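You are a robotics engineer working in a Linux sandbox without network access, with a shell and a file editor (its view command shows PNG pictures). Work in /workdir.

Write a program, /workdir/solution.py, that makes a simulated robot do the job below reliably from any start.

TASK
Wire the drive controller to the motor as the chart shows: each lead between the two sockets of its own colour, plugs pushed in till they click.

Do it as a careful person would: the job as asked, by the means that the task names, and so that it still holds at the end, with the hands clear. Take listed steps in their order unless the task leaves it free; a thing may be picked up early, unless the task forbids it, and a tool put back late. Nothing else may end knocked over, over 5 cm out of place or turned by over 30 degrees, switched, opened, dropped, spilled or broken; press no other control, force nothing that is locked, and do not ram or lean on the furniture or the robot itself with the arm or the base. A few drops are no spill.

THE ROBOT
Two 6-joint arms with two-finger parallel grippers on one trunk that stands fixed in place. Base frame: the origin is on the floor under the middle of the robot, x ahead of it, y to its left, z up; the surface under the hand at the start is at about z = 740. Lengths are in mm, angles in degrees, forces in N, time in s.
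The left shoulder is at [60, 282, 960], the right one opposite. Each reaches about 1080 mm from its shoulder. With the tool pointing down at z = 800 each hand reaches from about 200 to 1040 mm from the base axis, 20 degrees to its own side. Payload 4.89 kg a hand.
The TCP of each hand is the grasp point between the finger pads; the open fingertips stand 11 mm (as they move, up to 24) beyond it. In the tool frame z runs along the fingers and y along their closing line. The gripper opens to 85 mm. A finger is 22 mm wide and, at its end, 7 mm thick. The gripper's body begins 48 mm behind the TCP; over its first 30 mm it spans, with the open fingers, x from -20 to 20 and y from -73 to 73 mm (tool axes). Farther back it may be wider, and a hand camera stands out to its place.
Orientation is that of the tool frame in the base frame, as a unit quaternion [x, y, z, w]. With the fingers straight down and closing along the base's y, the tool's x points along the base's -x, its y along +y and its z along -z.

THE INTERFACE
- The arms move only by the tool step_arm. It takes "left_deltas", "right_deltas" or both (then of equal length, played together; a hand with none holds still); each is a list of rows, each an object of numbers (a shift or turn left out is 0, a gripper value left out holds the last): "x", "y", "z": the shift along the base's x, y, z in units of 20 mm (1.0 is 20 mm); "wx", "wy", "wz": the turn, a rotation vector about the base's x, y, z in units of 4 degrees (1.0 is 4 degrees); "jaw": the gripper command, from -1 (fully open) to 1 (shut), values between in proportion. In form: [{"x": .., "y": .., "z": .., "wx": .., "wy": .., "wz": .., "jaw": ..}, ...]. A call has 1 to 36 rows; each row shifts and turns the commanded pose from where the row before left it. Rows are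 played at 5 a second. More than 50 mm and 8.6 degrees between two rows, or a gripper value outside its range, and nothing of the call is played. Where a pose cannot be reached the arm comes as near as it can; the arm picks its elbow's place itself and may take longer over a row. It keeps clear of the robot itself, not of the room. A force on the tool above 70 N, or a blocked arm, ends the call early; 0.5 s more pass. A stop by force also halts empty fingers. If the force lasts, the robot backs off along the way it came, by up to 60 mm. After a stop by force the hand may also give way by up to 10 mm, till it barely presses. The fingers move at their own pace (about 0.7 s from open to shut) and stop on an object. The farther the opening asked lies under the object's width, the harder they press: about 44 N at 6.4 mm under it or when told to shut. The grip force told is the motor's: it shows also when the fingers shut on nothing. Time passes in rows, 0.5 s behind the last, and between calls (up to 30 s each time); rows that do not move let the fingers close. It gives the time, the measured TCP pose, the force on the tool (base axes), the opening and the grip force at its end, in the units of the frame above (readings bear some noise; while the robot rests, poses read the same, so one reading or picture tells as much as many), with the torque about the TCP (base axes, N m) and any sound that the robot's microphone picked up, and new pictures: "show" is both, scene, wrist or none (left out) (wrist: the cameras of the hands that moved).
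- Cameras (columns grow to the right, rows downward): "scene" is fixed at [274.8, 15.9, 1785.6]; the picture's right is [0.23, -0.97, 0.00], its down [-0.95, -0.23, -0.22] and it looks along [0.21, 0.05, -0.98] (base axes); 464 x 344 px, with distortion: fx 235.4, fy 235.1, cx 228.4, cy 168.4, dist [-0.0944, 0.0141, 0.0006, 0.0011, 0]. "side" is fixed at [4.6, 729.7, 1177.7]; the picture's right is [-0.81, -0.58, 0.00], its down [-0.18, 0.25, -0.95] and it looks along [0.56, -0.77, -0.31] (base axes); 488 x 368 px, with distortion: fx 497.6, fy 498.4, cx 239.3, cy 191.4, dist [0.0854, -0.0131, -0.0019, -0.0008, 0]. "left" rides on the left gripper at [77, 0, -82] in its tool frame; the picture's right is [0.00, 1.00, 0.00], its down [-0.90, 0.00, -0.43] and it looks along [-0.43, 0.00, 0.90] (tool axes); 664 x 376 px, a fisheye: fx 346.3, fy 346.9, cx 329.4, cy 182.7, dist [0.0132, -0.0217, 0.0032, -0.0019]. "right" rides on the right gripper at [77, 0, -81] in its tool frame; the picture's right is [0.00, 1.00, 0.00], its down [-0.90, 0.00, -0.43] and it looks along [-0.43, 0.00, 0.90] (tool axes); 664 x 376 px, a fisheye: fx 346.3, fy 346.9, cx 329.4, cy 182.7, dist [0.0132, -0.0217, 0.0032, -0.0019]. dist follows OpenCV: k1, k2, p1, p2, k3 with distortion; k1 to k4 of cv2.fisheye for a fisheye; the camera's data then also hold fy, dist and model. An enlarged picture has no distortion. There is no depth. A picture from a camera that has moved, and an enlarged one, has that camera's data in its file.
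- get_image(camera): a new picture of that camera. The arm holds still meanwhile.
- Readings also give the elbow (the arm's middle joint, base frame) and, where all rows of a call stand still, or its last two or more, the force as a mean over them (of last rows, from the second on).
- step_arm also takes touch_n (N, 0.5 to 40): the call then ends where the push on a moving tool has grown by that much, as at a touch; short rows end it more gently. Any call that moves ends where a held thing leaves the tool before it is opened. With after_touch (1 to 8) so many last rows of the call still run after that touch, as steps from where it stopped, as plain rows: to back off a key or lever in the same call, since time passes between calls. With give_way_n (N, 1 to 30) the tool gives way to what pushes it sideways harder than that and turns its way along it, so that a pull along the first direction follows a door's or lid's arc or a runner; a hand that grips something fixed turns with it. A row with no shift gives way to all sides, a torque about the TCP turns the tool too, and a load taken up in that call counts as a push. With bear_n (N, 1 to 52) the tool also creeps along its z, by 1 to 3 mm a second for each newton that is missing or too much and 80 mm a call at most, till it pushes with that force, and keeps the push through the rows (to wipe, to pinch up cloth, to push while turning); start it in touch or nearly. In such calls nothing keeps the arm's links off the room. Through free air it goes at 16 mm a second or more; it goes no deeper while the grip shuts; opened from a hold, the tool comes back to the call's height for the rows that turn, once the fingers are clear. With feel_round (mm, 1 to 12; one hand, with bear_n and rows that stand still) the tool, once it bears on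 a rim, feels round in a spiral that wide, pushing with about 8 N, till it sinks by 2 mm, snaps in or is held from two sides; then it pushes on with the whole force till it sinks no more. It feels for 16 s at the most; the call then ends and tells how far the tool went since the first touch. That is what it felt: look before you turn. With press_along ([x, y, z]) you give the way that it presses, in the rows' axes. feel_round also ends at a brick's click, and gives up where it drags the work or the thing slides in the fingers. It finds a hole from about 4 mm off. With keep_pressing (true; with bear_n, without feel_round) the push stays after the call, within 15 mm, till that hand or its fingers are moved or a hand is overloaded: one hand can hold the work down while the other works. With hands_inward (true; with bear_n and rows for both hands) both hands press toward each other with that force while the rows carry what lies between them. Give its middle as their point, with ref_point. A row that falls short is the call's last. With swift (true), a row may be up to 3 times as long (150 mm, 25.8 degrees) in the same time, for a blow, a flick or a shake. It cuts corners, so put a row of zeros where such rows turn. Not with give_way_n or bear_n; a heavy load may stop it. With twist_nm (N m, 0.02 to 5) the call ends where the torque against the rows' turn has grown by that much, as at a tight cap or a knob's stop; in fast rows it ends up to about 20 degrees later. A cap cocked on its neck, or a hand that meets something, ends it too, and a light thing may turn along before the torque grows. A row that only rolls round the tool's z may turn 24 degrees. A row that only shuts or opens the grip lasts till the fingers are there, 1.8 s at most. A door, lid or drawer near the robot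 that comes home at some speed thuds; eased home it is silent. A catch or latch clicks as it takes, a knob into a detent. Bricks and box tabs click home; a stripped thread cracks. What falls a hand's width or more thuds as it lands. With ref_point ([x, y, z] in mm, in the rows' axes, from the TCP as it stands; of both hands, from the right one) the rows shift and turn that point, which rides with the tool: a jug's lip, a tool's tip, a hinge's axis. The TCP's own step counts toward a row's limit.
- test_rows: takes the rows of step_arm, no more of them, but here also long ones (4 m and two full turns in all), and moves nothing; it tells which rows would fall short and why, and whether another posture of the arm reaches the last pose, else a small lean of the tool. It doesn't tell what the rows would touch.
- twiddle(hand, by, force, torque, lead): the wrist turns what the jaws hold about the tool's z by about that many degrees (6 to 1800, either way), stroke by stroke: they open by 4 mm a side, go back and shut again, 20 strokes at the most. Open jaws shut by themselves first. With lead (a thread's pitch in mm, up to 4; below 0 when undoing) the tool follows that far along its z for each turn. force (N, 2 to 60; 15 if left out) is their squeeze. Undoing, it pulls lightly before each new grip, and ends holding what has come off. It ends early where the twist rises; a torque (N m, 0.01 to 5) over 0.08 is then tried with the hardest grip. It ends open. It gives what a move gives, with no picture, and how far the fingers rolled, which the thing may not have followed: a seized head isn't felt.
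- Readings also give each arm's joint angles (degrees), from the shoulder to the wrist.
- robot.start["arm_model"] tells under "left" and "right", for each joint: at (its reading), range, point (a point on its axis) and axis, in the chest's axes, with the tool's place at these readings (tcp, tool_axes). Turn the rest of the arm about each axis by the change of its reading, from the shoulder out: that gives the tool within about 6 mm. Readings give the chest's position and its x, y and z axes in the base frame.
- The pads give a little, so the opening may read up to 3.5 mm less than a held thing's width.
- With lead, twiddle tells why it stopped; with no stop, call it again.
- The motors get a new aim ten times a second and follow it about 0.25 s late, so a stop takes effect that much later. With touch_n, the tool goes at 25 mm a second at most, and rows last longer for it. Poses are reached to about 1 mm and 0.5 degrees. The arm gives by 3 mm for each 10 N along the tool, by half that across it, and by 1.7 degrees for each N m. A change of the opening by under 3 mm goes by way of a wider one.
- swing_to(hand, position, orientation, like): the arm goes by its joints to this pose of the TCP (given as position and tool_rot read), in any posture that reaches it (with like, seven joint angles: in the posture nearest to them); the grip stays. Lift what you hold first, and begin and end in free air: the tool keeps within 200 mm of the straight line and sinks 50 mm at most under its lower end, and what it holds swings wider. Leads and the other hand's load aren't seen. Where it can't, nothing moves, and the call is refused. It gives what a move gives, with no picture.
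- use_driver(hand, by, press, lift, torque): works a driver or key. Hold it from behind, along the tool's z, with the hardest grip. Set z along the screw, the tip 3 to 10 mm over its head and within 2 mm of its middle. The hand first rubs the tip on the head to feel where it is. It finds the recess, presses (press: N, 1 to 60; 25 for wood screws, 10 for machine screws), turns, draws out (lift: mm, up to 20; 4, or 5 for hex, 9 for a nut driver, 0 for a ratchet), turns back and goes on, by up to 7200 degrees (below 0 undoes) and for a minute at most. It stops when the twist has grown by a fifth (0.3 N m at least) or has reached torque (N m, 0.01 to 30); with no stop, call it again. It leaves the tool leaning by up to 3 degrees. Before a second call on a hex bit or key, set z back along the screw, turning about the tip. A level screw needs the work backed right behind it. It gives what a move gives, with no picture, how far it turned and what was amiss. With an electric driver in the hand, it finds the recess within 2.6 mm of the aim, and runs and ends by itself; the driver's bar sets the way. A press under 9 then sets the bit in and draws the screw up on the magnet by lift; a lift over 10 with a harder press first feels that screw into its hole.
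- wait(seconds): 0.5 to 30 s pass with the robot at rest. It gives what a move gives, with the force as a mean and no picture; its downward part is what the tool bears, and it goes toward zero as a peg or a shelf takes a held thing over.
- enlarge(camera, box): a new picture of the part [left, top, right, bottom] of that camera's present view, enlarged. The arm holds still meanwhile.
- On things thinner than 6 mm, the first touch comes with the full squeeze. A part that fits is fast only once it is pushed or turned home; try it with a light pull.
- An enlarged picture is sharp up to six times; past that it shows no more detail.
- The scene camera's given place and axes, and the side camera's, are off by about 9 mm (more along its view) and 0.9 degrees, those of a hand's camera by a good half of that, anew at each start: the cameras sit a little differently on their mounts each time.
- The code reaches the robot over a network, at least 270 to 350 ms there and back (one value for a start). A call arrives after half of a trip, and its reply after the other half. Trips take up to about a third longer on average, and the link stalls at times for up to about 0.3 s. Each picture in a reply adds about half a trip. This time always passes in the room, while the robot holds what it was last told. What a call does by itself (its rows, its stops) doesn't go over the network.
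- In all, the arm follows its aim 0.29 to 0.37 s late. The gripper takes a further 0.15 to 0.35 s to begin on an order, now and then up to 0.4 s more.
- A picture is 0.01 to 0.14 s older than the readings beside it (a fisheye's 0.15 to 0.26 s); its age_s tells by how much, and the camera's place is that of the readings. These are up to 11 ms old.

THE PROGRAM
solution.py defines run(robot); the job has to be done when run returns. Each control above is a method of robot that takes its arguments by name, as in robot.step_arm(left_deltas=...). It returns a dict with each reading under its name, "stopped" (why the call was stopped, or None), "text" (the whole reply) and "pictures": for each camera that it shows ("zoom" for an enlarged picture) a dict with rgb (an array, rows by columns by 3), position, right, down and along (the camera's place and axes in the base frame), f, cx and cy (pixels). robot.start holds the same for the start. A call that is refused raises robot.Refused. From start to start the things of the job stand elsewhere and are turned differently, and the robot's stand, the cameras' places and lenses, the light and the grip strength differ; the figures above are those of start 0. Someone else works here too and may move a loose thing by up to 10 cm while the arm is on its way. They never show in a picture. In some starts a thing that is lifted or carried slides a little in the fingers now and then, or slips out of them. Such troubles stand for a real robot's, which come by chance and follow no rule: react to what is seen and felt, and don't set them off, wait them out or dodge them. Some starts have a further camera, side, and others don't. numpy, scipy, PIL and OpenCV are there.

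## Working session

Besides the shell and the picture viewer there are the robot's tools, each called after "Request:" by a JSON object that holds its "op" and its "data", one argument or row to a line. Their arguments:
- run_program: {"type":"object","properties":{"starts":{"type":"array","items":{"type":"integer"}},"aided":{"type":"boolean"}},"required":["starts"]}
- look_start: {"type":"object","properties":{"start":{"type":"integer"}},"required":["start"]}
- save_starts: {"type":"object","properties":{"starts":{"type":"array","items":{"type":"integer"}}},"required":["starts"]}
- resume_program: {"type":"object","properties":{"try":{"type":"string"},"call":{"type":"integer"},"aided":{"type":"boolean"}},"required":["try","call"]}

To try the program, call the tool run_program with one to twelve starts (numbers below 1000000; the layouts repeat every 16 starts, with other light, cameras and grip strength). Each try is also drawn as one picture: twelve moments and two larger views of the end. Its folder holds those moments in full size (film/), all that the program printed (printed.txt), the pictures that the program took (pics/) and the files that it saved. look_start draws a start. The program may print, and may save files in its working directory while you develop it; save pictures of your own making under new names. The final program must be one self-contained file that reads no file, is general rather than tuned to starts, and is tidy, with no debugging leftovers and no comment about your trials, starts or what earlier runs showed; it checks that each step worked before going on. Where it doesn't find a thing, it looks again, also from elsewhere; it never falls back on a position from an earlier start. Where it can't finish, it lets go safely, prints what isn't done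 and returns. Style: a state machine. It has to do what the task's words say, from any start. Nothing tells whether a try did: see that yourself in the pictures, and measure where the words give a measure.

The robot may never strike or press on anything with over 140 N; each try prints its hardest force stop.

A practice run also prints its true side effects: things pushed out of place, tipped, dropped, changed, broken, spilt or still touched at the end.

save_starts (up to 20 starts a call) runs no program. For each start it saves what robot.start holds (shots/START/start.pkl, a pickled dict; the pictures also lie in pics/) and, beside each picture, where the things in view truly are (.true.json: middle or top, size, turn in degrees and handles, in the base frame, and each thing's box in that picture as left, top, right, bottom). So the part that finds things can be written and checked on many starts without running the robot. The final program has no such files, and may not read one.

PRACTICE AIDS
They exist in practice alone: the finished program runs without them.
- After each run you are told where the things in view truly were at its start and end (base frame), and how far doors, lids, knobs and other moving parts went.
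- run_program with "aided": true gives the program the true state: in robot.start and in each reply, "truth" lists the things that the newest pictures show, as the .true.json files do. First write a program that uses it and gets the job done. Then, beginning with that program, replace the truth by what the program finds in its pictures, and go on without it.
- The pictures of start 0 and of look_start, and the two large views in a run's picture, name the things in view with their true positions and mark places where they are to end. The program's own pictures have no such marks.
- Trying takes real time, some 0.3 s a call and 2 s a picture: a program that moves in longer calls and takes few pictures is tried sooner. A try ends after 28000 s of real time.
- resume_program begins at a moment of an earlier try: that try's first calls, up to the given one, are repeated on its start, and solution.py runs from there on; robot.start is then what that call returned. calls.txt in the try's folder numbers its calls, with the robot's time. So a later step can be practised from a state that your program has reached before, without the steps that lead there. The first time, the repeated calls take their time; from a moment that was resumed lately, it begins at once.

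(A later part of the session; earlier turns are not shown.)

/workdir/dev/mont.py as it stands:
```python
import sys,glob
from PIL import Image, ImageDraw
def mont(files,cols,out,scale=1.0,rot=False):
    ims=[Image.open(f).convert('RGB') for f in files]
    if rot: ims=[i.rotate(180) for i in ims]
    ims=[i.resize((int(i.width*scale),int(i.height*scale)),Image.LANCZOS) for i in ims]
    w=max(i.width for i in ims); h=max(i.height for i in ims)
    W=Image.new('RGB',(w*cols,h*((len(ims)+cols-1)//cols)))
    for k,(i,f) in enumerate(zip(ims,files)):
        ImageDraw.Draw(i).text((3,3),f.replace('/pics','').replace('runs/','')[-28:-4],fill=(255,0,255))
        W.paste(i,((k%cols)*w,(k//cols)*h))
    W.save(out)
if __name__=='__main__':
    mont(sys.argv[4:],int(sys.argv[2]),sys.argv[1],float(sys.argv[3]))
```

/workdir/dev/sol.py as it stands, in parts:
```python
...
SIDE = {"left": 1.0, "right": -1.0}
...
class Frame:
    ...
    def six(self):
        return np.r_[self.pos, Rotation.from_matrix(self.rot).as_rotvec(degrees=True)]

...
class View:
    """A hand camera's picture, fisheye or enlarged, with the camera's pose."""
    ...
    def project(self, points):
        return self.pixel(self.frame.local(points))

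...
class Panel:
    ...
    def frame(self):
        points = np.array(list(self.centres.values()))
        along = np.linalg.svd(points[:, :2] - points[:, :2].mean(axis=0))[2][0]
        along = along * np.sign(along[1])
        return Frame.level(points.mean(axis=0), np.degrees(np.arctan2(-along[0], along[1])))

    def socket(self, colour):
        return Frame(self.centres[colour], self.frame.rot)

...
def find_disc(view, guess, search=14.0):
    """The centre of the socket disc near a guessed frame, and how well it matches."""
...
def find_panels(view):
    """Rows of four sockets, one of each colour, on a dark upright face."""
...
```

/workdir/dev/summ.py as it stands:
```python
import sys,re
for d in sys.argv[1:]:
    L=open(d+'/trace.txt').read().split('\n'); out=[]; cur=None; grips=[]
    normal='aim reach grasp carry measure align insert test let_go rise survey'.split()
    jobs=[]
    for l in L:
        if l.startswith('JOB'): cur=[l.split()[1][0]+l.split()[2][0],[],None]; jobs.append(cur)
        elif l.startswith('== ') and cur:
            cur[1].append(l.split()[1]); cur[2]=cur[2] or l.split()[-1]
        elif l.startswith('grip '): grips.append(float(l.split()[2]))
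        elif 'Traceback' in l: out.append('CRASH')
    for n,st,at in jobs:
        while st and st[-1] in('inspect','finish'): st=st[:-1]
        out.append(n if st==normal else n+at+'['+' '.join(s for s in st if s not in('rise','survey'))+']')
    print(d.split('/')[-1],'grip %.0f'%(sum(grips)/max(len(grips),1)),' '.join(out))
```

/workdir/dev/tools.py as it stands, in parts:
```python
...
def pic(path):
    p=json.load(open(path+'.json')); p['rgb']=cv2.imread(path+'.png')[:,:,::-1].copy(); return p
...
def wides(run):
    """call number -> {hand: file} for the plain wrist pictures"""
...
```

Request:
{"op": "run_program", "data": {
  "starts": [32,33,36,39,40,42,43,46,51,54,57,61],
  "aided": true
}}

```text
start 32: the program ran to its end; ended at 474 s after 209 calls; force stops 0; side effects: none; picture: runs/012_start32/film.png
truly, at the start (base frame, mm): yellow lead middle [311.0, -51.0, 743.0]; yellow plug middle [388.0, 46.0, 748.0], turned -89.0 degrees; yellow plug middle [391.0, -144.0, 748.0], turned -89.0 degrees; green lead middle [278.0, -29.0, 743.0]; green plug middle [391.0, 112.0, 748.0], turned -92.0 degrees; green plug middle [381.0, -178.0, 748.0], turned -91.0 degrees; blue lead middle [274.0, -55.0, 743.0]; blue plug middle [397.0, 150.0, 748.0], turned -86.0 degrees; blue plug middle [428.0, -239.0, 748.0], turned -86.0 degrees; white lead middle [259.0, -68.0, 742.0]; white plug middle [411.0, 188.0, 748.0], turned -86.0 degrees; white plug middle [443.0, -301.0, 748.0], turned -86.0 degrees; aerosol can middle [830.0, 520.0, 837.0], turned -104.0 degrees; wire reel middle [820.0, -590.0, 770.0], turned -76.0 degrees
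truly, at the end (base frame, mm): yellow lead middle [435.0, -65.0, 770.0]; yellow plug middle [499.0, 55.0, 780.0], turned -89.0 degrees; yellow plug middle [499.0, -184.0, 780.0], turned -92.0 degrees; green lead middle [383.0, -13.0, 758.0]; green plug middle [499.0, 105.0, 780.0], turned -90.0 degrees; green plug middle [499.0, -135.0, 780.0], turned -90.0 degrees; blue lead middle [371.0, -63.0, 754.0]; blue plug middle [499.0, 155.0, 780.0], turned -90.0 degrees; blue plug middle [499.0, -284.0, 780.0], turned -92.0 degrees; white lead middle [318.0, -41.0, 751.0]; white plug middle [500.0, 205.0, 780.0], turned -90.0 degrees; white plug middle [500.0, -235.0, 780.0], turned -90.0 degrees

start 33: the program ran to its end; ended at 480 s after 202 calls; force stops 0; side effects: none; picture: runs/012_start33/film.png
truly, at the start (base frame, mm): yellow lead middle [478.0, -107.0, 743.0]; yellow plug middle [525.0, 7.0, 748.0], turned -73.0 degrees; yellow plug middle [581.0, -175.0, 748.0], turned -73.0 degrees; green lead middle [443.0, -100.0, 744.0]; green plug middle [544.0, 45.0, 748.0], turned -88.0 degrees; green plug middle [563.0, -226.0, 748.0], turned -82.0 degrees; blue lead middle [440.0, -85.0, 744.0]; blue plug middle [563.0, 114.0, 748.0], turned -92.0 degrees; blue plug middle [582.0, -276.0, 748.0], turned -88.0 degrees; white lead middle [417.0, -72.0, 742.0]; white plug middle [598.0, 163.0, 748.0], turned -93.0 degrees; white plug middle [571.0, -326.0, 748.0], turned -93.0 degrees
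truly, at the end (base frame, mm): yellow lead middle [584.0, -115.0, 774.0]; yellow plug middle [649.0, 5.0, 780.0], turned -89.0 degrees; yellow plug middle [649.0, -235.0, 780.0], turned -91.0 degrees; green lead middle [535.0, -74.0, 756.0]; green plug middle [649.0, 55.0, 780.0], turned -90.0 degrees; green plug middle [648.0, -186.0, 780.0], turned -87.0 degrees; blue lead middle [524.0, -113.0, 754.0]; blue plug middle [649.0, 105.0, 780.0], turned -90.0 degrees; blue plug middle [649.0, -335.0, 780.0], turned -90.0 degrees; white lead middle [474.0, -75.0, 750.0]; white plug middle [650.0, 155.0, 780.0], turned -90.0 degrees; white plug middle [650.0, -285.0, 780.0], turned -89.0 degrees

start 36: the program ran to its end; ended at 519 s after 227 calls; force stops 0; side effects: none; picture: runs/012_start36/film.png
truly, at the start (base frame, mm): yellow lead middle [466.0, -2.0, 743.0]; yellow plug middle [523.0, 107.0, 748.0], turned -78.0 degrees; yellow plug middle [563.0, -79.0, 748.0], turned -78.0 degrees; green lead middle [367.0, -15.0, 744.0]; green plug middle [435.0, 151.0, 748.0], turned -77.0 degrees; green plug middle [509.0, -134.0, 748.0], turned -77.0 degrees; blue lead middle [394.0, -7.0, 744.0]; blue plug middle [563.0, 184.0, 748.0], turned -87.0 degrees; blue plug middle [509.0, -201.0, 748.0], turned -91.0 degrees; white lead middle [342.0, 16.0, 742.0]; white plug middle [548.0, 230.0, 748.0], turned -99.0 degrees; white plug middle [469.0, -253.0, 748.0], turned -99.0 degrees
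truly, at the end (base frame, mm): yellow lead middle [532.0, -17.0, 773.0]; yellow plug middle [598.0, 103.0, 780.0], turned -86.0 degrees; yellow plug middle [599.0, -135.0, 780.0], turned -91.0 degrees; green lead middle [488.0, 25.0, 755.0]; green plug middle [598.0, 155.0, 779.0], turned -90.0 degrees; green plug middle [598.0, -86.0, 780.0], turned -86.0 degrees; blue lead middle [470.0, -16.0, 752.0]; blue plug middle [599.0, 205.0, 780.0], turned -90.0 degrees; blue plug middle [599.0, -235.0, 780.0], turned -90.0 degrees; white lead middle [412.0, 23.0, 750.0]; white plug middle [600.0, 255.0, 780.0], turned -90.0 degrees; white plug middle [600.0, -185.0, 779.0], turned -90.0 degrees

start 39: the program ran to its end; ended at 68 s after 16 calls; force stops 0; side effects: none; picture: runs/012_start39/film.png
truly, at the start (base frame, mm): yellow lead middle [451.0, -76.0, 745.0]; yellow plug middle [552.0, -6.0, 748.0], turned -103.0 degrees; yellow plug middle [509.0, -172.0, 749.0], turned -93.0 degrees; green lead middle [468.0, -116.0, 745.0]; green plug middle [554.0, 37.0, 748.0], turned -85.0 degrees; green plug middle [598.0, -243.0, 748.0], turned -81.0 degrees; blue lead middle [468.0, -92.0, 744.0]; blue plug middle [613.0, 94.0, 748.0], turned -92.0 degrees; blue plug middle [596.0, -296.0, 748.0], turned -93.0 degrees; white lead middle [366.0, -69.0, 731.0]; white plug middle [565.0, 154.0, 748.0], turned -97.0 degrees; white plug middle [501.0, -332.0, 748.0], turned -97.0 degrees
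truly, at the end (base frame, mm): yellow lead middle [451.0, -76.0, 745.0]; yellow plug middle [552.0, -6.0, 748.0], turned -103.0 degrees; yellow plug middle [509.0, -172.0, 749.0], turned -93.0 degrees; green lead middle [468.0, -116.0, 745.0]; green plug middle [554.0, 37.0, 748.0], turned -85.0 degrees; green plug middle [598.0, -243.0, 748.0], turned -81.0 degrees; blue lead middle [468.0, -92.0, 744.0]; blue plug middle [613.0, 94.0, 748.0], turned -92.0 degrees; blue plug middle [596.0, -296.0, 748.0], turned -93.0 degrees; white lead middle [366.0, -69.0, 731.0]; white plug middle [565.0, 154.0, 748.0], turned -97.0 degrees; white plug middle [501.0, -332.0, 748.0], turned -97.0 degrees
The sockets could not be measured.
Not done: the blue plug of the left unit.
Not done: the green plug of the left unit.
Not done: the white plug of the left unit.
Not done: the yellow plug of the left unit.
Not done: the blue plug of the right unit.
Not done: the green plug of the right unit.
Not done: the white plug of the right unit.
Not done: the yellow plug of the right unit.

start 40: the program ran to its end; ended at 580 s after 246 calls; force stops 0; side effects: none; picture: runs/012_start40/film.png
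truly, at the start (base frame, mm): yellow lead middle [392.0, -106.0, 743.0]; yellow plug middle [452.0, 1.0, 748.0], turned -79.0 degrees; yellow plug middle [487.0, -185.0, 748.0], turned -79.0 degrees; green lead middle [380.0, -75.0, 743.0]; green plug middle [503.0, 58.0, 748.0], turned -96.0 degrees; green plug middle [474.0, -230.0, 748.0], turned -96.0 degrees; blue lead middle [342.0, -73.0, 743.0]; blue plug middle [491.0, 113.0, 748.0], turned -93.0 degrees; blue plug middle [467.0, -276.0, 748.0], turned -93.0 degrees; white lead middle [265.0, -54.0, 727.0]; white plug middle [457.0, 174.0, 748.0], turned -96.0 degrees; white plug middle [408.0, -314.0, 748.0], turned -96.0 degrees
truly, at the end (base frame, mm): yellow lead middle [485.0, -119.0, 772.0]; yellow plug middle [548.0, 3.0, 780.0], turned -85.0 degrees; yellow plug middle [549.0, -234.0, 780.0], turned -91.0 degrees; green lead middle [436.0, -74.0, 756.0]; green plug middle [549.0, 55.0, 779.0], turned -90.0 degrees; green plug middle [549.0, -185.0, 779.0], turned -90.0 degrees; blue lead middle [426.0, -118.0, 752.0]; blue plug middle [549.0, 105.0, 780.0], turned -90.0 degrees; blue plug middle [549.0, -335.0, 780.0], turned -90.0 degrees; white lead middle [362.0, -61.0, 750.0]; white plug middle [550.0, 155.0, 780.0], turned -90.0 degrees; white plug middle [550.0, -285.0, 780.0], turned -90.0 degrees

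start 42: the program ran to its end; ended at 1170 s after 568 calls; force stops 9, the hardest at 70 N; side effects: none; picture: runs/012_start42/film.png
truly, at the start (base frame, mm): yellow lead middle [330.0, 23.0, 745.0]; yellow plug middle [418.0, 107.0, 748.0], turned -97.0 degrees; yellow plug middle [400.0, -73.0, 749.0], turned -92.0 degrees; green lead middle [330.0, -3.0, 745.0]; green plug middle [411.0, 158.0, 748.0], turned -79.0 degrees; green plug middle [459.0, -127.0, 748.0], turned -81.0 degrees; blue lead middle [250.0, 39.0, 743.0]; blue plug middle [408.0, 218.0, 748.0], turned -96.0 degrees; blue plug middle [366.0, -170.0, 748.0], turned -96.0 degrees; white lead middle [337.0, 74.0, 746.0]; white plug middle [441.0, 326.0, 748.0], turned -89.0 degrees; white plug middle [448.0, -164.0, 748.0], turned -89.0 degrees
truly, at the end (base frame, mm): yellow lead middle [432.0, -16.0, 767.0]; yellow plug middle [498.0, 104.0, 779.0], turned -88.0 degrees; yellow plug middle [499.0, -134.0, 780.0], turned -93.0 degrees; green lead middle [412.0, 63.0, 759.0]; green plug middle [499.0, 155.0, 780.0], turned -91.0 degrees; green plug middle [499.0, -85.0, 780.0], turned -90.0 degrees; blue lead middle [370.0, -10.0, 752.0]; blue plug middle [496.0, 205.0, 779.0], turned -90.0 degrees; blue plug middle [499.0, -235.0, 780.0], turned -90.0 degrees; white lead middle [417.0, 53.0, 756.0]; white plug middle [500.0, 255.0, 780.0], turned -90.0 degrees; white plug middle [500.0, -185.0, 780.0], turned -90.0 degrees
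Not done: the blue plug of the left unit.

start 43: the program ran to its end; ended at 472 s after 198 calls; force stops 0; side effects: none; picture: runs/012_start43/film.png
truly, at the start (base frame, mm): yellow lead middle [397.0, -70.0, 743.0]; yellow plug middle [489.0, 13.0, 748.0], turned -98.0 degrees; yellow plug middle [461.0, -175.0, 748.0], turned -98.0 degrees; green lead middle [331.0, -106.0, 745.0]; green plug middle [383.0, 59.0, 749.0], turned -74.0 degrees; green plug middle [489.0, -202.0, 748.0], turned -72.0 degrees; blue lead middle [364.0, -95.0, 743.0]; blue plug middle [495.0, 105.0, 748.0], turned -88.0 degrees; blue plug middle [507.0, -284.0, 748.0], turned -88.0 degrees; white lead middle [291.0, -97.0, 742.0]; white plug middle [456.0, 151.0, 748.0], turned -89.0 degrees; white plug middle [462.0, -339.0, 748.0], turned -89.0 degrees
truly, at the end (base frame, mm): yellow lead middle [484.0, -116.0, 773.0]; yellow plug middle [549.0, 4.0, 780.0], turned -88.0 degrees; yellow plug middle [549.0, -235.0, 780.0], turned -91.0 degrees; green lead middle [434.0, -66.0, 756.0]; green plug middle [549.0, 55.0, 780.0], turned -90.0 degrees; green plug middle [549.0, -185.0, 780.0], turned -90.0 degrees; blue lead middle [419.0, -112.0, 752.0]; blue plug middle [549.0, 105.0, 780.0], turned -90.0 degrees; blue plug middle [549.0, -335.0, 780.0], turned -91.0 degrees; white lead middle [364.0, -86.0, 751.0]; white plug middle [550.0, 155.0, 780.0], turned -90.0 degrees; white plug middle [550.0, -285.0, 780.0], turned -90.0 degrees

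start 46: the program ran to its end; ended at 478 s after 206 calls; force stops 0; side effects: none; picture: runs/012_start46/film.png
truly, at the start (base frame, mm): yellow lead middle [365.0, -63.0, 746.0]; yellow plug middle [479.0, -6.0, 748.0], turned -110.0 degrees; yellow plug middle [398.0, -179.0, 749.0], turned -112.0 degrees; green lead middle [372.0, -113.0, 743.0]; green plug middle [471.0, 37.0, 748.0], turned -86.0 degrees; green plug middle [490.0, -250.0, 748.0], turned -87.0 degrees; blue lead middle [317.0, -120.0, 743.0]; blue plug middle [426.0, 92.0, 748.0], turned -82.0 degrees; blue plug middle [480.0, -294.0, 748.0], turned -82.0 degrees; white lead middle [280.0, -71.0, 741.0]; white plug middle [481.0, 148.0, 748.0], turned -98.0 degrees; white plug middle [412.0, -338.0, 748.0], turned -98.0 degrees
truly, at the end (base frame, mm): yellow lead middle [484.0, -113.0, 771.0]; yellow plug middle [549.0, 5.0, 780.0], turned -89.0 degrees; yellow plug middle [548.0, -233.0, 780.0], turned -94.0 degrees; green lead middle [432.0, -66.0, 758.0]; green plug middle [549.0, 55.0, 780.0], turned -90.0 degrees; green plug middle [549.0, -185.0, 780.0], turned -90.0 degrees; blue lead middle [422.0, -111.0, 755.0]; blue plug middle [549.0, 105.0, 780.0], turned -90.0 degrees; blue plug middle [549.0, -335.0, 780.0], turned -91.0 degrees; white lead middle [361.0, -71.0, 752.0]; white plug middle [550.0, 155.0, 780.0], turned -90.0 degrees; white plug middle [550.0, -285.0, 780.0], turned -90.0 degrees

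start 51: the program ran to its end; ended at 467 s after 197 calls; force stops 0; side effects: none; picture: runs/012_start51/film.png
truly, at the start (base frame, mm): yellow lead middle [376.0, -167.0, 743.0]; yellow plug middle [465.0, -81.0, 748.0], turned -96.0 degrees; yellow plug middle [445.0, -270.0, 748.0], turned -96.0 degrees; green lead middle [354.0, -186.0, 743.0]; green plug middle [457.0, -37.0, 748.0], turned -88.0 degrees; green plug middle [467.0, -327.0, 748.0], turned -88.0 degrees; blue lead middle [343.0, -180.0, 743.0]; blue plug middle [483.0, 13.0, 748.0], turned -91.0 degrees; blue plug middle [478.0, -377.0, 748.0], turned -91.0 degrees; white lead middle [301.0, -179.0, 742.0]; white plug middle [482.0, 57.0, 748.0], turned -93.0 degrees; white plug middle [457.0, -432.0, 748.0], turned -93.0 degrees
truly, at the end (base frame, mm): yellow lead middle [484.0, -215.0, 774.0]; yellow plug middle [549.0, -96.0, 780.0], turned -88.0 degrees; yellow plug middle [549.0, -334.0, 780.0], turned -91.0 degrees; green lead middle [434.0, -169.0, 758.0]; green plug middle [549.0, -45.0, 780.0], turned -90.0 degrees; green plug middle [549.0, -285.0, 780.0], turned -88.0 degrees; blue lead middle [422.0, -213.0, 752.0]; blue plug middle [548.0, 6.0, 780.0], turned -92.0 degrees; blue plug middle [549.0, -434.0, 780.0], turned -91.0 degrees; white lead middle [365.0, -177.0, 750.0]; white plug middle [550.0, 55.0, 780.0], turned -90.0 degrees; white plug middle [550.0, -385.0, 780.0], turned -90.0 degrees

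start 54: the program ran to its end; ended at 529 s after 222 calls; force stops 0; side effects: none; picture: runs/012_start54/film.png
truly, at the start (base frame, mm): yellow lead middle [295.0, 20.0, 747.0]; yellow plug middle [343.0, 144.0, 754.0], turned -66.0 degrees; yellow plug middle [392.0, -61.0, 749.0], turned -79.0 degrees; green lead middle [348.0, 38.0, 744.0]; green plug middle [456.0, 190.0, 748.0], turned -84.0 degrees; green plug middle [459.0, -99.0, 748.0], turned -86.0 degrees; blue lead middle [271.0, -69.0, 746.0]; blue plug middle [450.0, 89.0, 748.0], turned -102.0 degrees; blue plug middle [365.0, -284.0, 748.0], turned -100.0 degrees; white lead middle [294.0, -105.0, 742.0]; white plug middle [458.0, 144.0, 748.0], turned -89.0 degrees; white plug middle [467.0, -346.0, 748.0], turned -89.0 degrees
truly, at the end (base frame, mm): yellow lead middle [432.0, -116.0, 769.0]; yellow plug middle [498.0, 4.0, 780.0], turned -86.0 degrees; yellow plug middle [498.0, -234.0, 779.0], turned -92.0 degrees; green lead middle [385.0, -60.0, 754.0]; green plug middle [498.0, 55.0, 779.0], turned -90.0 degrees; green plug middle [498.0, -185.0, 779.0], turned -90.0 degrees; blue lead middle [405.0, -124.0, 760.0]; blue plug middle [498.0, 105.0, 779.0], turned -89.0 degrees; blue plug middle [499.0, -335.0, 780.0], turned -90.0 degrees; white lead middle [320.0, -93.0, 750.0]; white plug middle [500.0, 155.0, 779.0], turned -90.0 degrees; white plug middle [500.0, -285.0, 779.0], turned -90.0 degrees

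start 57: the program ran to its end; ended at 433 s after 189 calls; force stops 0; side effects: none; picture: runs/012_start57/film.png
truly, at the start (base frame, mm): yellow lead middle [481.0, -96.0, 743.0]; yellow plug middle [548.0, 7.0, 748.0], turned -83.0 degrees; yellow plug middle [570.0, -181.0, 748.0], turned -83.0 degrees; green lead middle [393.0, -108.0, 743.0]; green plug middle [487.0, 47.0, 748.0], turned -85.0 degrees; green plug middle [515.0, -242.0, 748.0], turned -84.0 degrees; blue lead middle [358.0, -64.0, 744.0]; blue plug middle [528.0, 105.0, 748.0], turned -100.0 degrees; blue plug middle [460.0, -280.0, 748.0], turned -100.0 degrees; white lead middle [375.0, -58.0, 742.0]; white plug middle [533.0, 192.0, 748.0], turned -88.0 degrees; white plug middle [552.0, -297.0, 748.0], turned -90.0 degrees
truly, at the end (base frame, mm): yellow lead middle [535.0, -115.0, 770.0]; yellow plug middle [599.0, 5.0, 780.0], turned -89.0 degrees; yellow plug middle [599.0, -234.0, 780.0], turned -92.0 degrees; green lead middle [482.0, -64.0, 756.0]; green plug middle [599.0, 55.0, 780.0], turned -90.0 degrees; green plug middle [599.0, -185.0, 780.0], turned -90.0 degrees; blue lead middle [474.0, -111.0, 757.0]; blue plug middle [599.0, 105.0, 780.0], turned -90.0 degrees; blue plug middle [599.0, -335.0, 780.0], turned -90.0 degrees; white lead middle [415.0, -61.0, 750.0]; white plug middle [600.0, 155.0, 780.0], turned -90.0 degrees; white plug middle [601.0, -285.0, 780.0], turned -90.0 degrees

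start 61: the program ran to its end; ended at 581 s after 253 calls; force stops 0; side effects: none; picture: runs/012_start61/film.png
truly, at the start (base frame, mm): yellow lead middle [336.0, 34.0, 743.0]; yellow plug middle [430.0, 113.0, 748.0], turned -100.0 degrees; yellow plug middle [396.0, -74.0, 748.0], turned -100.0 degrees; green lead middle [262.0, 31.0, 746.0]; green plug middle [388.0, 163.0, 748.0], turned -95.0 degrees; green plug middle [353.0, -123.0, 748.0], turned -95.0 degrees; blue lead middle [318.0, 98.0, 743.0]; blue plug middle [443.0, 301.0, 748.0], turned -86.0 degrees; blue plug middle [469.0, -89.0, 748.0], turned -86.0 degrees; white lead middle [281.0, -12.0, 742.0]; white plug middle [422.0, 249.0, 748.0], turned -84.0 degrees; white plug middle [470.0, -239.0, 748.0], turned -84.0 degrees; aerosol can middle [830.0, 570.0, 837.0], turned -104.0 degrees
truly, at the end (base frame, mm): yellow lead middle [433.0, -16.0, 768.0]; yellow plug middle [498.0, 104.0, 779.0], turned -88.0 degrees; yellow plug middle [499.0, -134.0, 780.0], turned -92.0 degrees; green lead middle [383.0, 37.0, 755.0]; green plug middle [499.0, 155.0, 780.0], turned -90.0 degrees; green plug middle [498.0, -85.0, 779.0], turned -90.0 degrees; blue lead middle [403.0, -1.0, 760.0]; blue plug middle [499.0, 205.0, 780.0], turned -90.0 degrees; blue plug middle [499.0, -235.0, 780.0], turned -91.0 degrees; white lead middle [324.0, 1.0, 750.0]; white plug middle [500.0, 255.0, 780.0], turned -89.0 degrees; white plug middle [500.0, -185.0, 779.0], turned -90.0 degrees
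```

```bash
cd /workdir; python3 dev/summ.py runs/012_*; cat runs/012_start39/trace.txt | cut -c1-400; python3 dev/mont.py /tmp/m.png 3 0.7 $(ls runs/012_start39/pics/*_left.png | sed -n 2,7p) $(ls runs/012_start39/pics/*_right.png | sed -n 2,7p)
```

```text
012_start32 grip 23 rb@9[aim reach centre grasp carry measure align insert test let_go] lg@31[aim reach centre grasp carry measure align insert test let_go] ry@54[aim reach centre grasp carry measure align insert test let_go] lb@78[aim reach centre grasp carry measure align insert test let_go] lw@103[aim reach] rw@111[aim reach centre grasp carry measure align insert test let_go] rg@136[aim reach centre grasp carry measure align insert test let_go] lw@160[aim reach centre grasp carry measure align insert test let_go] ly@181[aim reach centre grasp carry measure align insert test let_go inspect park report]
012_start33 grip 41 rg@9[aim reach centre grasp carry measure align insert test let_go] rw@32[aim reach centre grasp carry measure align insert test let_go] ly@53[aim reach centre grasp carry measure align insert test let_go] lb@77[aim reach centre grasp carry measure align insert test let_go] lw@99[aim reach centre grasp carry measure align insert test let_go] lg@122[aim reach centre grasp carry measure align insert test let_go] rb@147[aim reach centre grasp carry measure align insert test let_go] ry@173[aim reach centre grasp carry measure align insert test let_go inspect park report]
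012_start36 grip 21 rb@9[aim reach centre grasp carry measure align insert test let_go] lw@32[aim reach centre grasp carry measure align insert test let_go] ly@55[aim reach centre grasp carry measure align insert test let_go] rw@77[aim reach centre grasp carry measure align insert test let_go] lb@99[aim reach centre grasp carry measure align insert test let_go] lg@120[aim reach centre grasp carry measure align insert test let_go] ry@141[aim reach centre grasp carry set_down let_go] rg@156[aim reach centre grasp carry measure align insert test let_go] ry@177[aim reach centre grasp] ry@187[aim tow let_go] ry@197[aim reach centre grasp carry measure align insert test let_go inspect park report]
012_start39 grip 0 
012_start40 grip 26 rg@9[aim reach centre grasp carry measure align insert test let_go] rb@31[aim reach centre grasp carry measure align insert test let_go] ly@52[aim reach centre grasp carry measure align insert test let_go] lb@74[aim reach centre grasp carry measure align insert test let_go] lw@97[aim reach centre grasp carry measure align insert test let_go] lg@118[aim reach centre grasp carry measure align insert test let_go] rw@139[aim reach centre grasp carry measure align insert test let_go] ry@162[aim reach centre grasp carry let_go] ry@177[aim tow let_go] ry@187[aim tow let_go] ry@197[aim reach centre grasp carry measure align insert test let_go] rg@225[regrip grasp straighten insert test let_go inspect park report]
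012_start42 grip 23 rb@9[aim reach centre grasp carry measure align insert test let_go] rg@32[aim reach centre grasp carry measure align insert test let_go] rw@56[aim reach centre grasp carry measure align insert test let_go] ry@78[aim reach centre grasp carry measure align insert test let_go] lb@104[aim reach centre grasp carry measure align insert test let_go] lw@127[aim reach centre grasp carry measure align insert test let_go] lg@149[aim reach centre grasp carry let_go] lg@163[aim tow let_go] lg@173[aim tow let_go] lg@183[aim reach centre grasp carry measure align insert test let_go] ly@207[aim reach centre grasp carry measure align insert test let_go] ly@239[regrip grasp straighten insert test let_go] lb@256[aim] lb@260[aim] lb@264[aim] ly@274[regrip grasp straighten insert test let_go] ly@297[regrip grasp straighten insert test let_go] lb@314[aim tow let_go] lb@323[aim tow let_go] lb@332[aim tow let_go] lb@341[aim tow let_go] lb@350[aim tow let_go] lb@359[aim tow let_go] lb@368[aim tow let_go] lb@377[aim tow let_go] lb@386[aim tow let_go] lb@395[aim tow let_go] ly@410[regrip grasp straighten insert test let_go] ly@434[regrip grasp straighten insert test let_go] ly@456[regrip grasp straighten insert test let_go] ly@478[regrip grasp straighten insert test let_go] ly@502[regrip grasp straighten insert test withdraw measure align insert test let_go inspect inspect inspect inspect inspect inspect park report]
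012_start43 grip 39 rb@16[aim reach centre grasp carry measure align insert test let_go] lg@38[aim reach centre grasp carry measure align insert test let_go] ry@60[aim reach centre grasp carry measure align insert test let_go] lb@84[aim reach centre grasp carry measure align insert test let_go] lw@106[aim reach centre grasp carry measure align insert test let_go] rw@128[aim reach centre grasp carry measure align insert test let_go] rg@149[aim reach centre grasp carry measure align insert test let_go] ly@171[aim reach centre grasp carry measure align insert test let_go inspect park report]
012_start46 grip 36 lg@9[aim reach centre grasp carry measure align insert test let_go] lb@33[aim reach centre grasp carry measure align insert test let_go] rb@56[aim reach centre grasp carry measure align insert test let_go] ly@81[aim tow let_go] ry@91[aim reach centre grasp carry measure align insert test let_go] lw@113[aim reach centre grasp carry measure align insert test let_go] rw@137[aim reach centre grasp carry measure align insert test let_go] rg@158[aim reach centre grasp carry measure align insert test let_go] ly@178[aim reach centre grasp carry measure align insert test let_go inspect park report]
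012_start51 grip 20 rg@9[aim reach centre grasp carry measure align insert test let_go] rb@30[aim reach centre grasp carry measure align insert test let_go] ly@50[aim reach centre grasp carry measure align insert test let_go] lb@74[aim reach centre grasp carry measure align insert test let_go] lw@97[aim reach centre grasp carry measure align insert test let_go] rw@119[aim reach centre grasp carry measure align insert test let_go] lg@143[aim reach centre grasp carry measure align insert test let_go] ry@168[aim reach centre grasp carry measure align insert test let_go inspect park report]
012_start54 grip 32 ly@9[aim reach centre grasp carry measure align insert test let_go] rw@32[aim reach centre grasp carry measure align insert test let_go] lb@53[aim reach centre grasp carry measure align insert test let_go] lg@75[aim reach centre grasp carry measure align insert test let_go] lw@97[aim reach centre grasp carry measure align insert test let_go] rb@119[aim reach centre grasp carry measure align insert test let_go] rg@140[aim reach centre grasp carry measure align insert test let_go] ry@163[aim reach centre grasp] ry@173[aim reach centre grasp] ry@183[aim tow let_go] ry@193[aim reach centre grasp carry measure align insert test let_go inspect park report]
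012_start57 grip 24 rb@9[aim reach centre grasp carry measure align insert test let_go] ry@30[aim reach centre grasp carry measure align insert test let_go] lg@54[aim reach centre grasp carry measure align insert test let_go] lb@75[aim reach centre grasp carry measure align insert test let_go] lw@98[aim reach centre grasp carry measure align insert test let_go] rw@120[aim reach centre grasp carry measure align insert test let_go] rg@141[aim reach centre grasp carry measure align insert test let_go] ly@162[aim reach centre grasp carry measure align insert test let_go inspect park report]
012_start61 grip 22 lw@9[aim reach centre grasp carry measure align insert test let_go] rw@30[aim reach centre grasp carry measure align insert test let_go] ry@52[aim reach centre grasp carry measure align insert test let_go] lg@75[aim reach centre grasp carry measure align insert test let_go] lb@99[aim reach centre grasp carry measure align insert test let_go] rb@121[aim reach centre grasp carry measure align insert test let_go] rg@147[aim reach centre grasp carry measure align insert test let_go] ly@172[aim reach centre grasp carry measure align insert withdraw measure align insert test let_go] ly@209[regrip grasp straighten insert test let_go] ly@231[regrip grasp straighten insert test let_go inspect park report]
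== find_sockets 0.0 @0
== calibrate 2.9 @1
[(array([0., 0., 0., 0., 0., 0.]), array([682.3 ,  80.5 , 777.58,   0.  ,   0.  ,  -1.3 ]), inf), (array([ 4.59, -0.19, -6.46, -0.66,  0.37,  0.19]), array([ 664.44, -259.36,  779.68,    0.  ,    0.  ,   -0.09]), np.float64(0.15))]
[(array([0., 0., 0., 0., 0., 0.]), array([682.3 ,  80.5 , 777.58,   0.  ,   0.  ,  -1.3 ]), inf), (array([ 4.54, -0.26, -6.44, -0.71,  0.38,  0.11]), array([ 664.47, -259.34,  779.75,    0.  ,    0.  ,   -0.05]), np.float64(0.17))]
== park 52.4 @15
== report 67.5 @16
```

View /tmp/m.png

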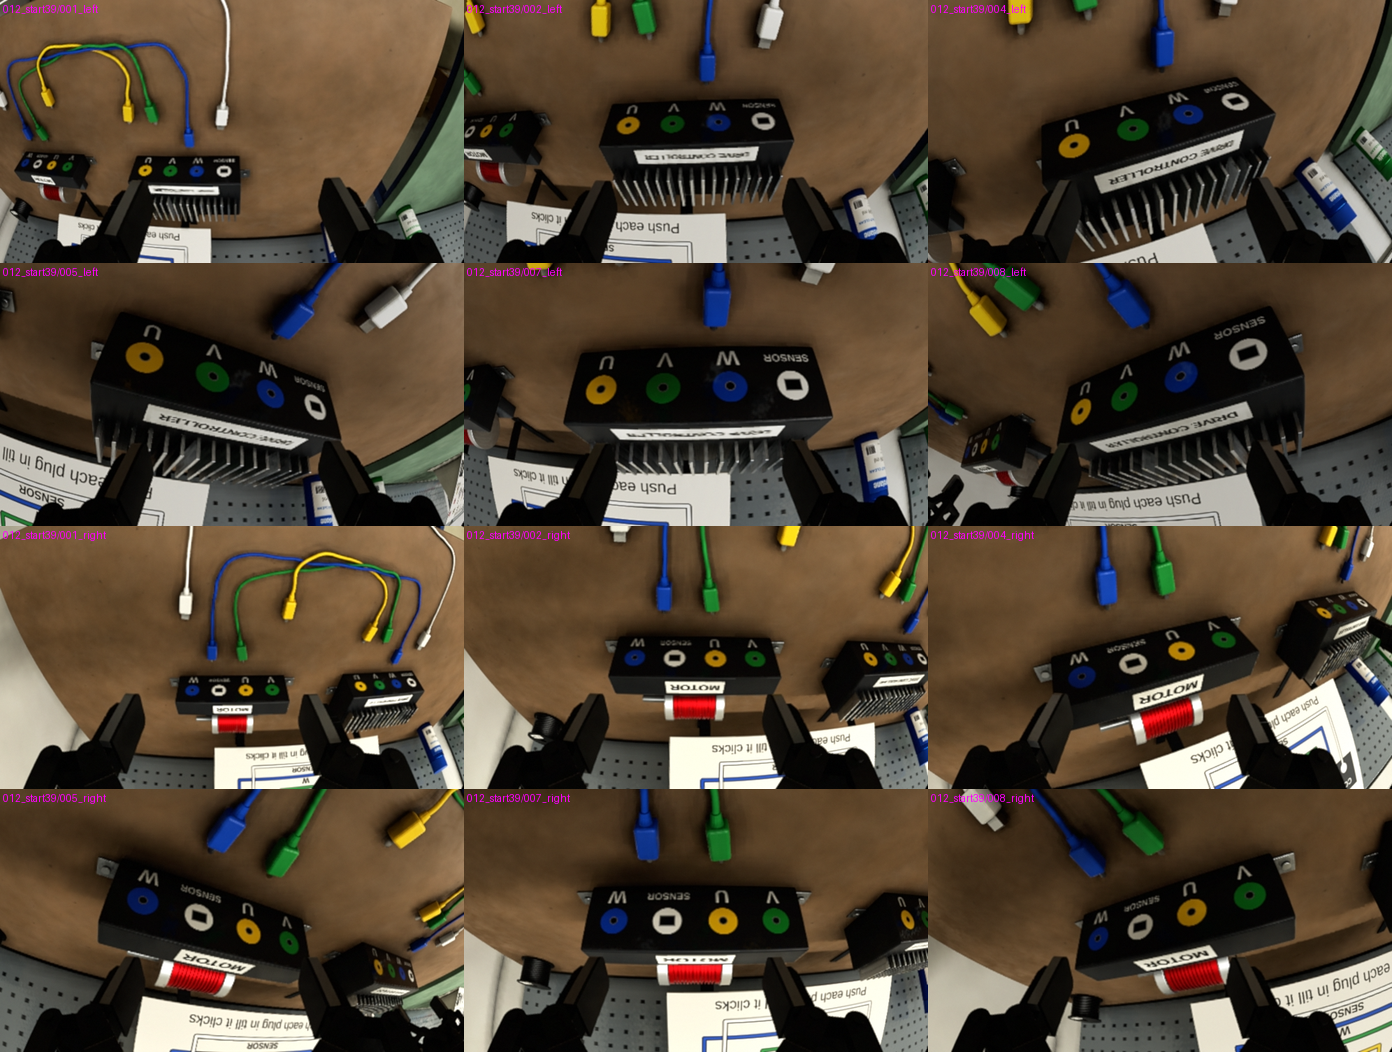

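```bash
cd /workdir/dev; sed -i "s/normal='aim reach grasp/normal='aim reach centre grasp/; s/in('inspect','finish')/in('inspect','park','report')/; s/' '.join(s for s in st if s not in('rise','survey'))/' '.join(s for s in st if s not in('rise','survey')).replace('aim reach centre grasp','~')/" summ.py; sed -n 3,4p ../runs/012_start43/trace.txt | cut -c1-400; cat > t6.py <<'E'
from tools import *
import sol as S, sys
for run in ('012_start39','012_start43'):
  D,W=wides(run)
  for h in S.HANDS:
    P=S.find_panels(S.View(pic(W[1][h]))); P=max(P,key=lambda p:S.SIDE[h]*p.frame.pos[1])
    print(run,h,P.frame.six())
    for i in range(2,9):
        v=S.View(pic(W[i][h])); r=[S.find_disc(v,P.socket(c)) for c in S.COLOURS]
        Q=S.find_panels(v)
        print('  ',i,np.array([m for _,m in r]),r[0][0]-P.centres['yellow'],[q.frame.pos for q in Q])
E
python3 t6.py
```

```text
[(array([0., 0., 0., 0., 0., 0.]), array([571.02,  66.16, 777.21,   0.  ,   0.  ,  -1.99]), inf), (array([-2.02,  7.4 , -4.27, -0.36,  0.06,  0.27]), array([ 564.52, -260.11,  779.91,    0.  ,    0.  ,    0.12]), np.float64(0.08))]
[(array([ 6.25, -3.84, 10.18, -0.16,  0.56, -0.11]), array([565.14,  80.17, 780.33,   0.  ,   0.  ,   0.08]), np.float64(0.16)), (array([-1.91,  7.38, -4.9 , -0.35,  0.05,  0.48]), array([ 564.6 , -260.06,  779.78,    0.  ,    0.  ,   -0.02]), np.float64(0.13))]
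012_start39 left [682.3   80.5  777.58   0.     0.    -1.3 ]
   2 [0.9  0.9  0.88 0.64] [-0.04 -1.57 -6.32] [array([675.65,  82.86, 777.07])]
   3 [0.85 0.83 0.81 0.51] [-0.02 -0.69 -8.09] [array([672.37,  82.29, 779.34])]
   4 [0.8  0.78 0.67 0.24] [ 0.07  3.27 -8.29] [array([670.51,  85.31, 779.44])]
   5 [0.85 0.82 0.81 0.51] [-0.09 -4.   -2.85] [array([675.21,  81.52, 779.11])]
   6 [0.87 0.84 0.82 0.49] [ -0.28 -12.2   -4.87] [array([675.22,  77.03, 777.9 ])]
   7 [0.88 0.86 0.82 0.49] [-0.18 -7.75 -9.39] [array([673.35,  81.4 , 776.58])]
   8 [0.31 0.18 0.19 0.3 ] [ -0.17  -7.54 -18.79] [array([669.9 ,  81.96, 779.2 ])]
012_start39 right [ 654.59 -266.75  779.59    0.      0.      0.23]
   2 [0.92 0.89 0.9  0.86] [-0.    0.03  4.49] [array([ 659.66, -266.07,  779.6 ])]
   3 [0.9  0.87 0.89 0.86] [ 0.01 -1.98  4.04] [array([656.37,  50.82, 779.98]), array([ 658.88, -266.  ,  779.54])]
   4 [0.86 0.83 0.85 0.82] [ 0.02 -6.14  6.28] [array([ 663.48, -266.83,  779.58]), array([660.23,  45.13, 779.8 ])]
   5 [0.9  0.87 0.9  0.85] [-0.    0.17  2.35] [array([ 659.06, -265.46,  779.63])]
   6 [0.91 0.88 0.9  0.86] [-0.02  4.42  2.78] [array([ 658.23, -263.06,  779.5 ])]
   7 [0.9  0.83 0.88 0.85] [-0.01  2.56  7.94] [array([ 663.08, -265.99,  779.47])]
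   8 [0.87 0.84 0.86 0.85] [ 0.   -0.33 12.11] [array([ 661.44, -265.32,  779.29])]
012_start43 left [571.02  66.16 777.21   0.     0.    -1.99]
   2 [0.93 0.91 0.9  0.7 ] [0.12 3.57 0.96] [array([574.09,  71.99, 776.49])]
   3 [0.9  0.88 0.86 0.59] [ 0.14  4.01 -2.1 ] []
   4 [0.92 0.9  0.88 0.64] [0.21 6.18 4.23] [array([575.91,  76.97, 779.48])]
   5 [0.89 0.87 0.86 0.58] [0.1  2.91 1.81] [array([573.92,  72.17, 779.48])]
   6 [0.86 0.83 0.8  0.48] [-0.1  -3.01 -2.02] []
   7 [0.91 0.9  0.88 0.61] [0.14 4.14 3.86] []
   8 [0.9  0.88 0.86 0.53] [0.13 3.76 0.33] [array([569.18,  72.06, 779.14])]
012_start43 right [ 551.9  -258.65  779.62    0.      0.      0.59]
   2 [0.92 0.9  0.91 0.86] [ 0.   -0.2  -1.02] [array([ 551.07, -258.64,  779.58])]
   3 [0.92 0.89 0.73 0.86] [ 0.01 -0.67  0.96] [array([549.25,  61.17, 779.65]), array([ 553.11, -258.2 ,  779.64])]
   4 [0.9  0.88 0.9  0.85] [ 0.07 -6.79 -1.69] [array([ 550.36, -265.47,  779.53]), array([545.55,  39.1 , 779.73])]
   5 [0.91 0.89 0.91 0.86] [ 0.01 -0.79 -3.13] [array([ 546.73, -258.72,  779.62])]
   6 [0.89 0.86 0.88 0.84] [-0.06  5.42 -0.21] [array([ 551.97, -252.22,  779.53])]
   7 [0.92 0.86 0.89 0.85] [ 0.01 -0.49 -0.33] [array([ 551.95, -258.58,  779.45])]
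   8 [0.9  0.88 0.89 0.86] [ 0.01 -0.68  4.71] [array([ 554.72, -258.47,  779.3 ])]
```

```bash
cd /workdir/dev; cat > t6.py <<'E'
from tools import *
import sol as S, sys
T=[]
for run in ('012_start39','012_start43'):
  D,W=wides(run); h='left'
  v=S.View(pic(W[1][h])); P=S.find_panels(v); P=max(P,key=lambda p:S.SIDE[h]*p.frame.pos[1])
  print(P.centres)
  row=[]
  for i in (1,3,5):
    v=S.View(pic(W[i][h])); c=v.project(P.frame.pos).astype(int); r=70 if i==1 else 140; k=560//(2*r)
    x0,y0=max(c[0]-int(1.4*r),0),max(c[1]-r//2,0)
    im=cv2.resize(v.rgb[y0:y0+r,x0:x0+int(2.8*r),::-1].astype(np.uint8),None,fx=k,fy=k,interpolation=cv2.INTER_CUBIC)
    for col in S.COLOURS:
        for p,cc in ((P.centres[col],(255,0,255)),(S.find_disc(v,P.socket(col))[0],(0,0,255))):
            q=(v.project(p)-[x0,y0]+.5)*k; cv2.circle(im,(int(q[0]),int(q[1])),3,cc,-1)
    row.append(cv2.resize(im,(560,200)))
  T.append(np.hstack(row))
cv2.imwrite('/tmp/m.png',np.vstack(T))
E
python3 t6.py
```

```text
{'yellow': array([680.55,   3.57, 780.33]), 'green': array([681.71,  54.51, 778.32]), 'blue': array([682.87, 105.97, 776.68]), 'white': array([684.05, 157.93, 774.97])}
{'yellow': array([568.34, -11.07, 780.47]), 'green': array([570.11,  39.97, 778.29]), 'blue': array([571.91,  91.65, 776.05]), 'white': array([573.73, 144.1 , 774.03])}
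```

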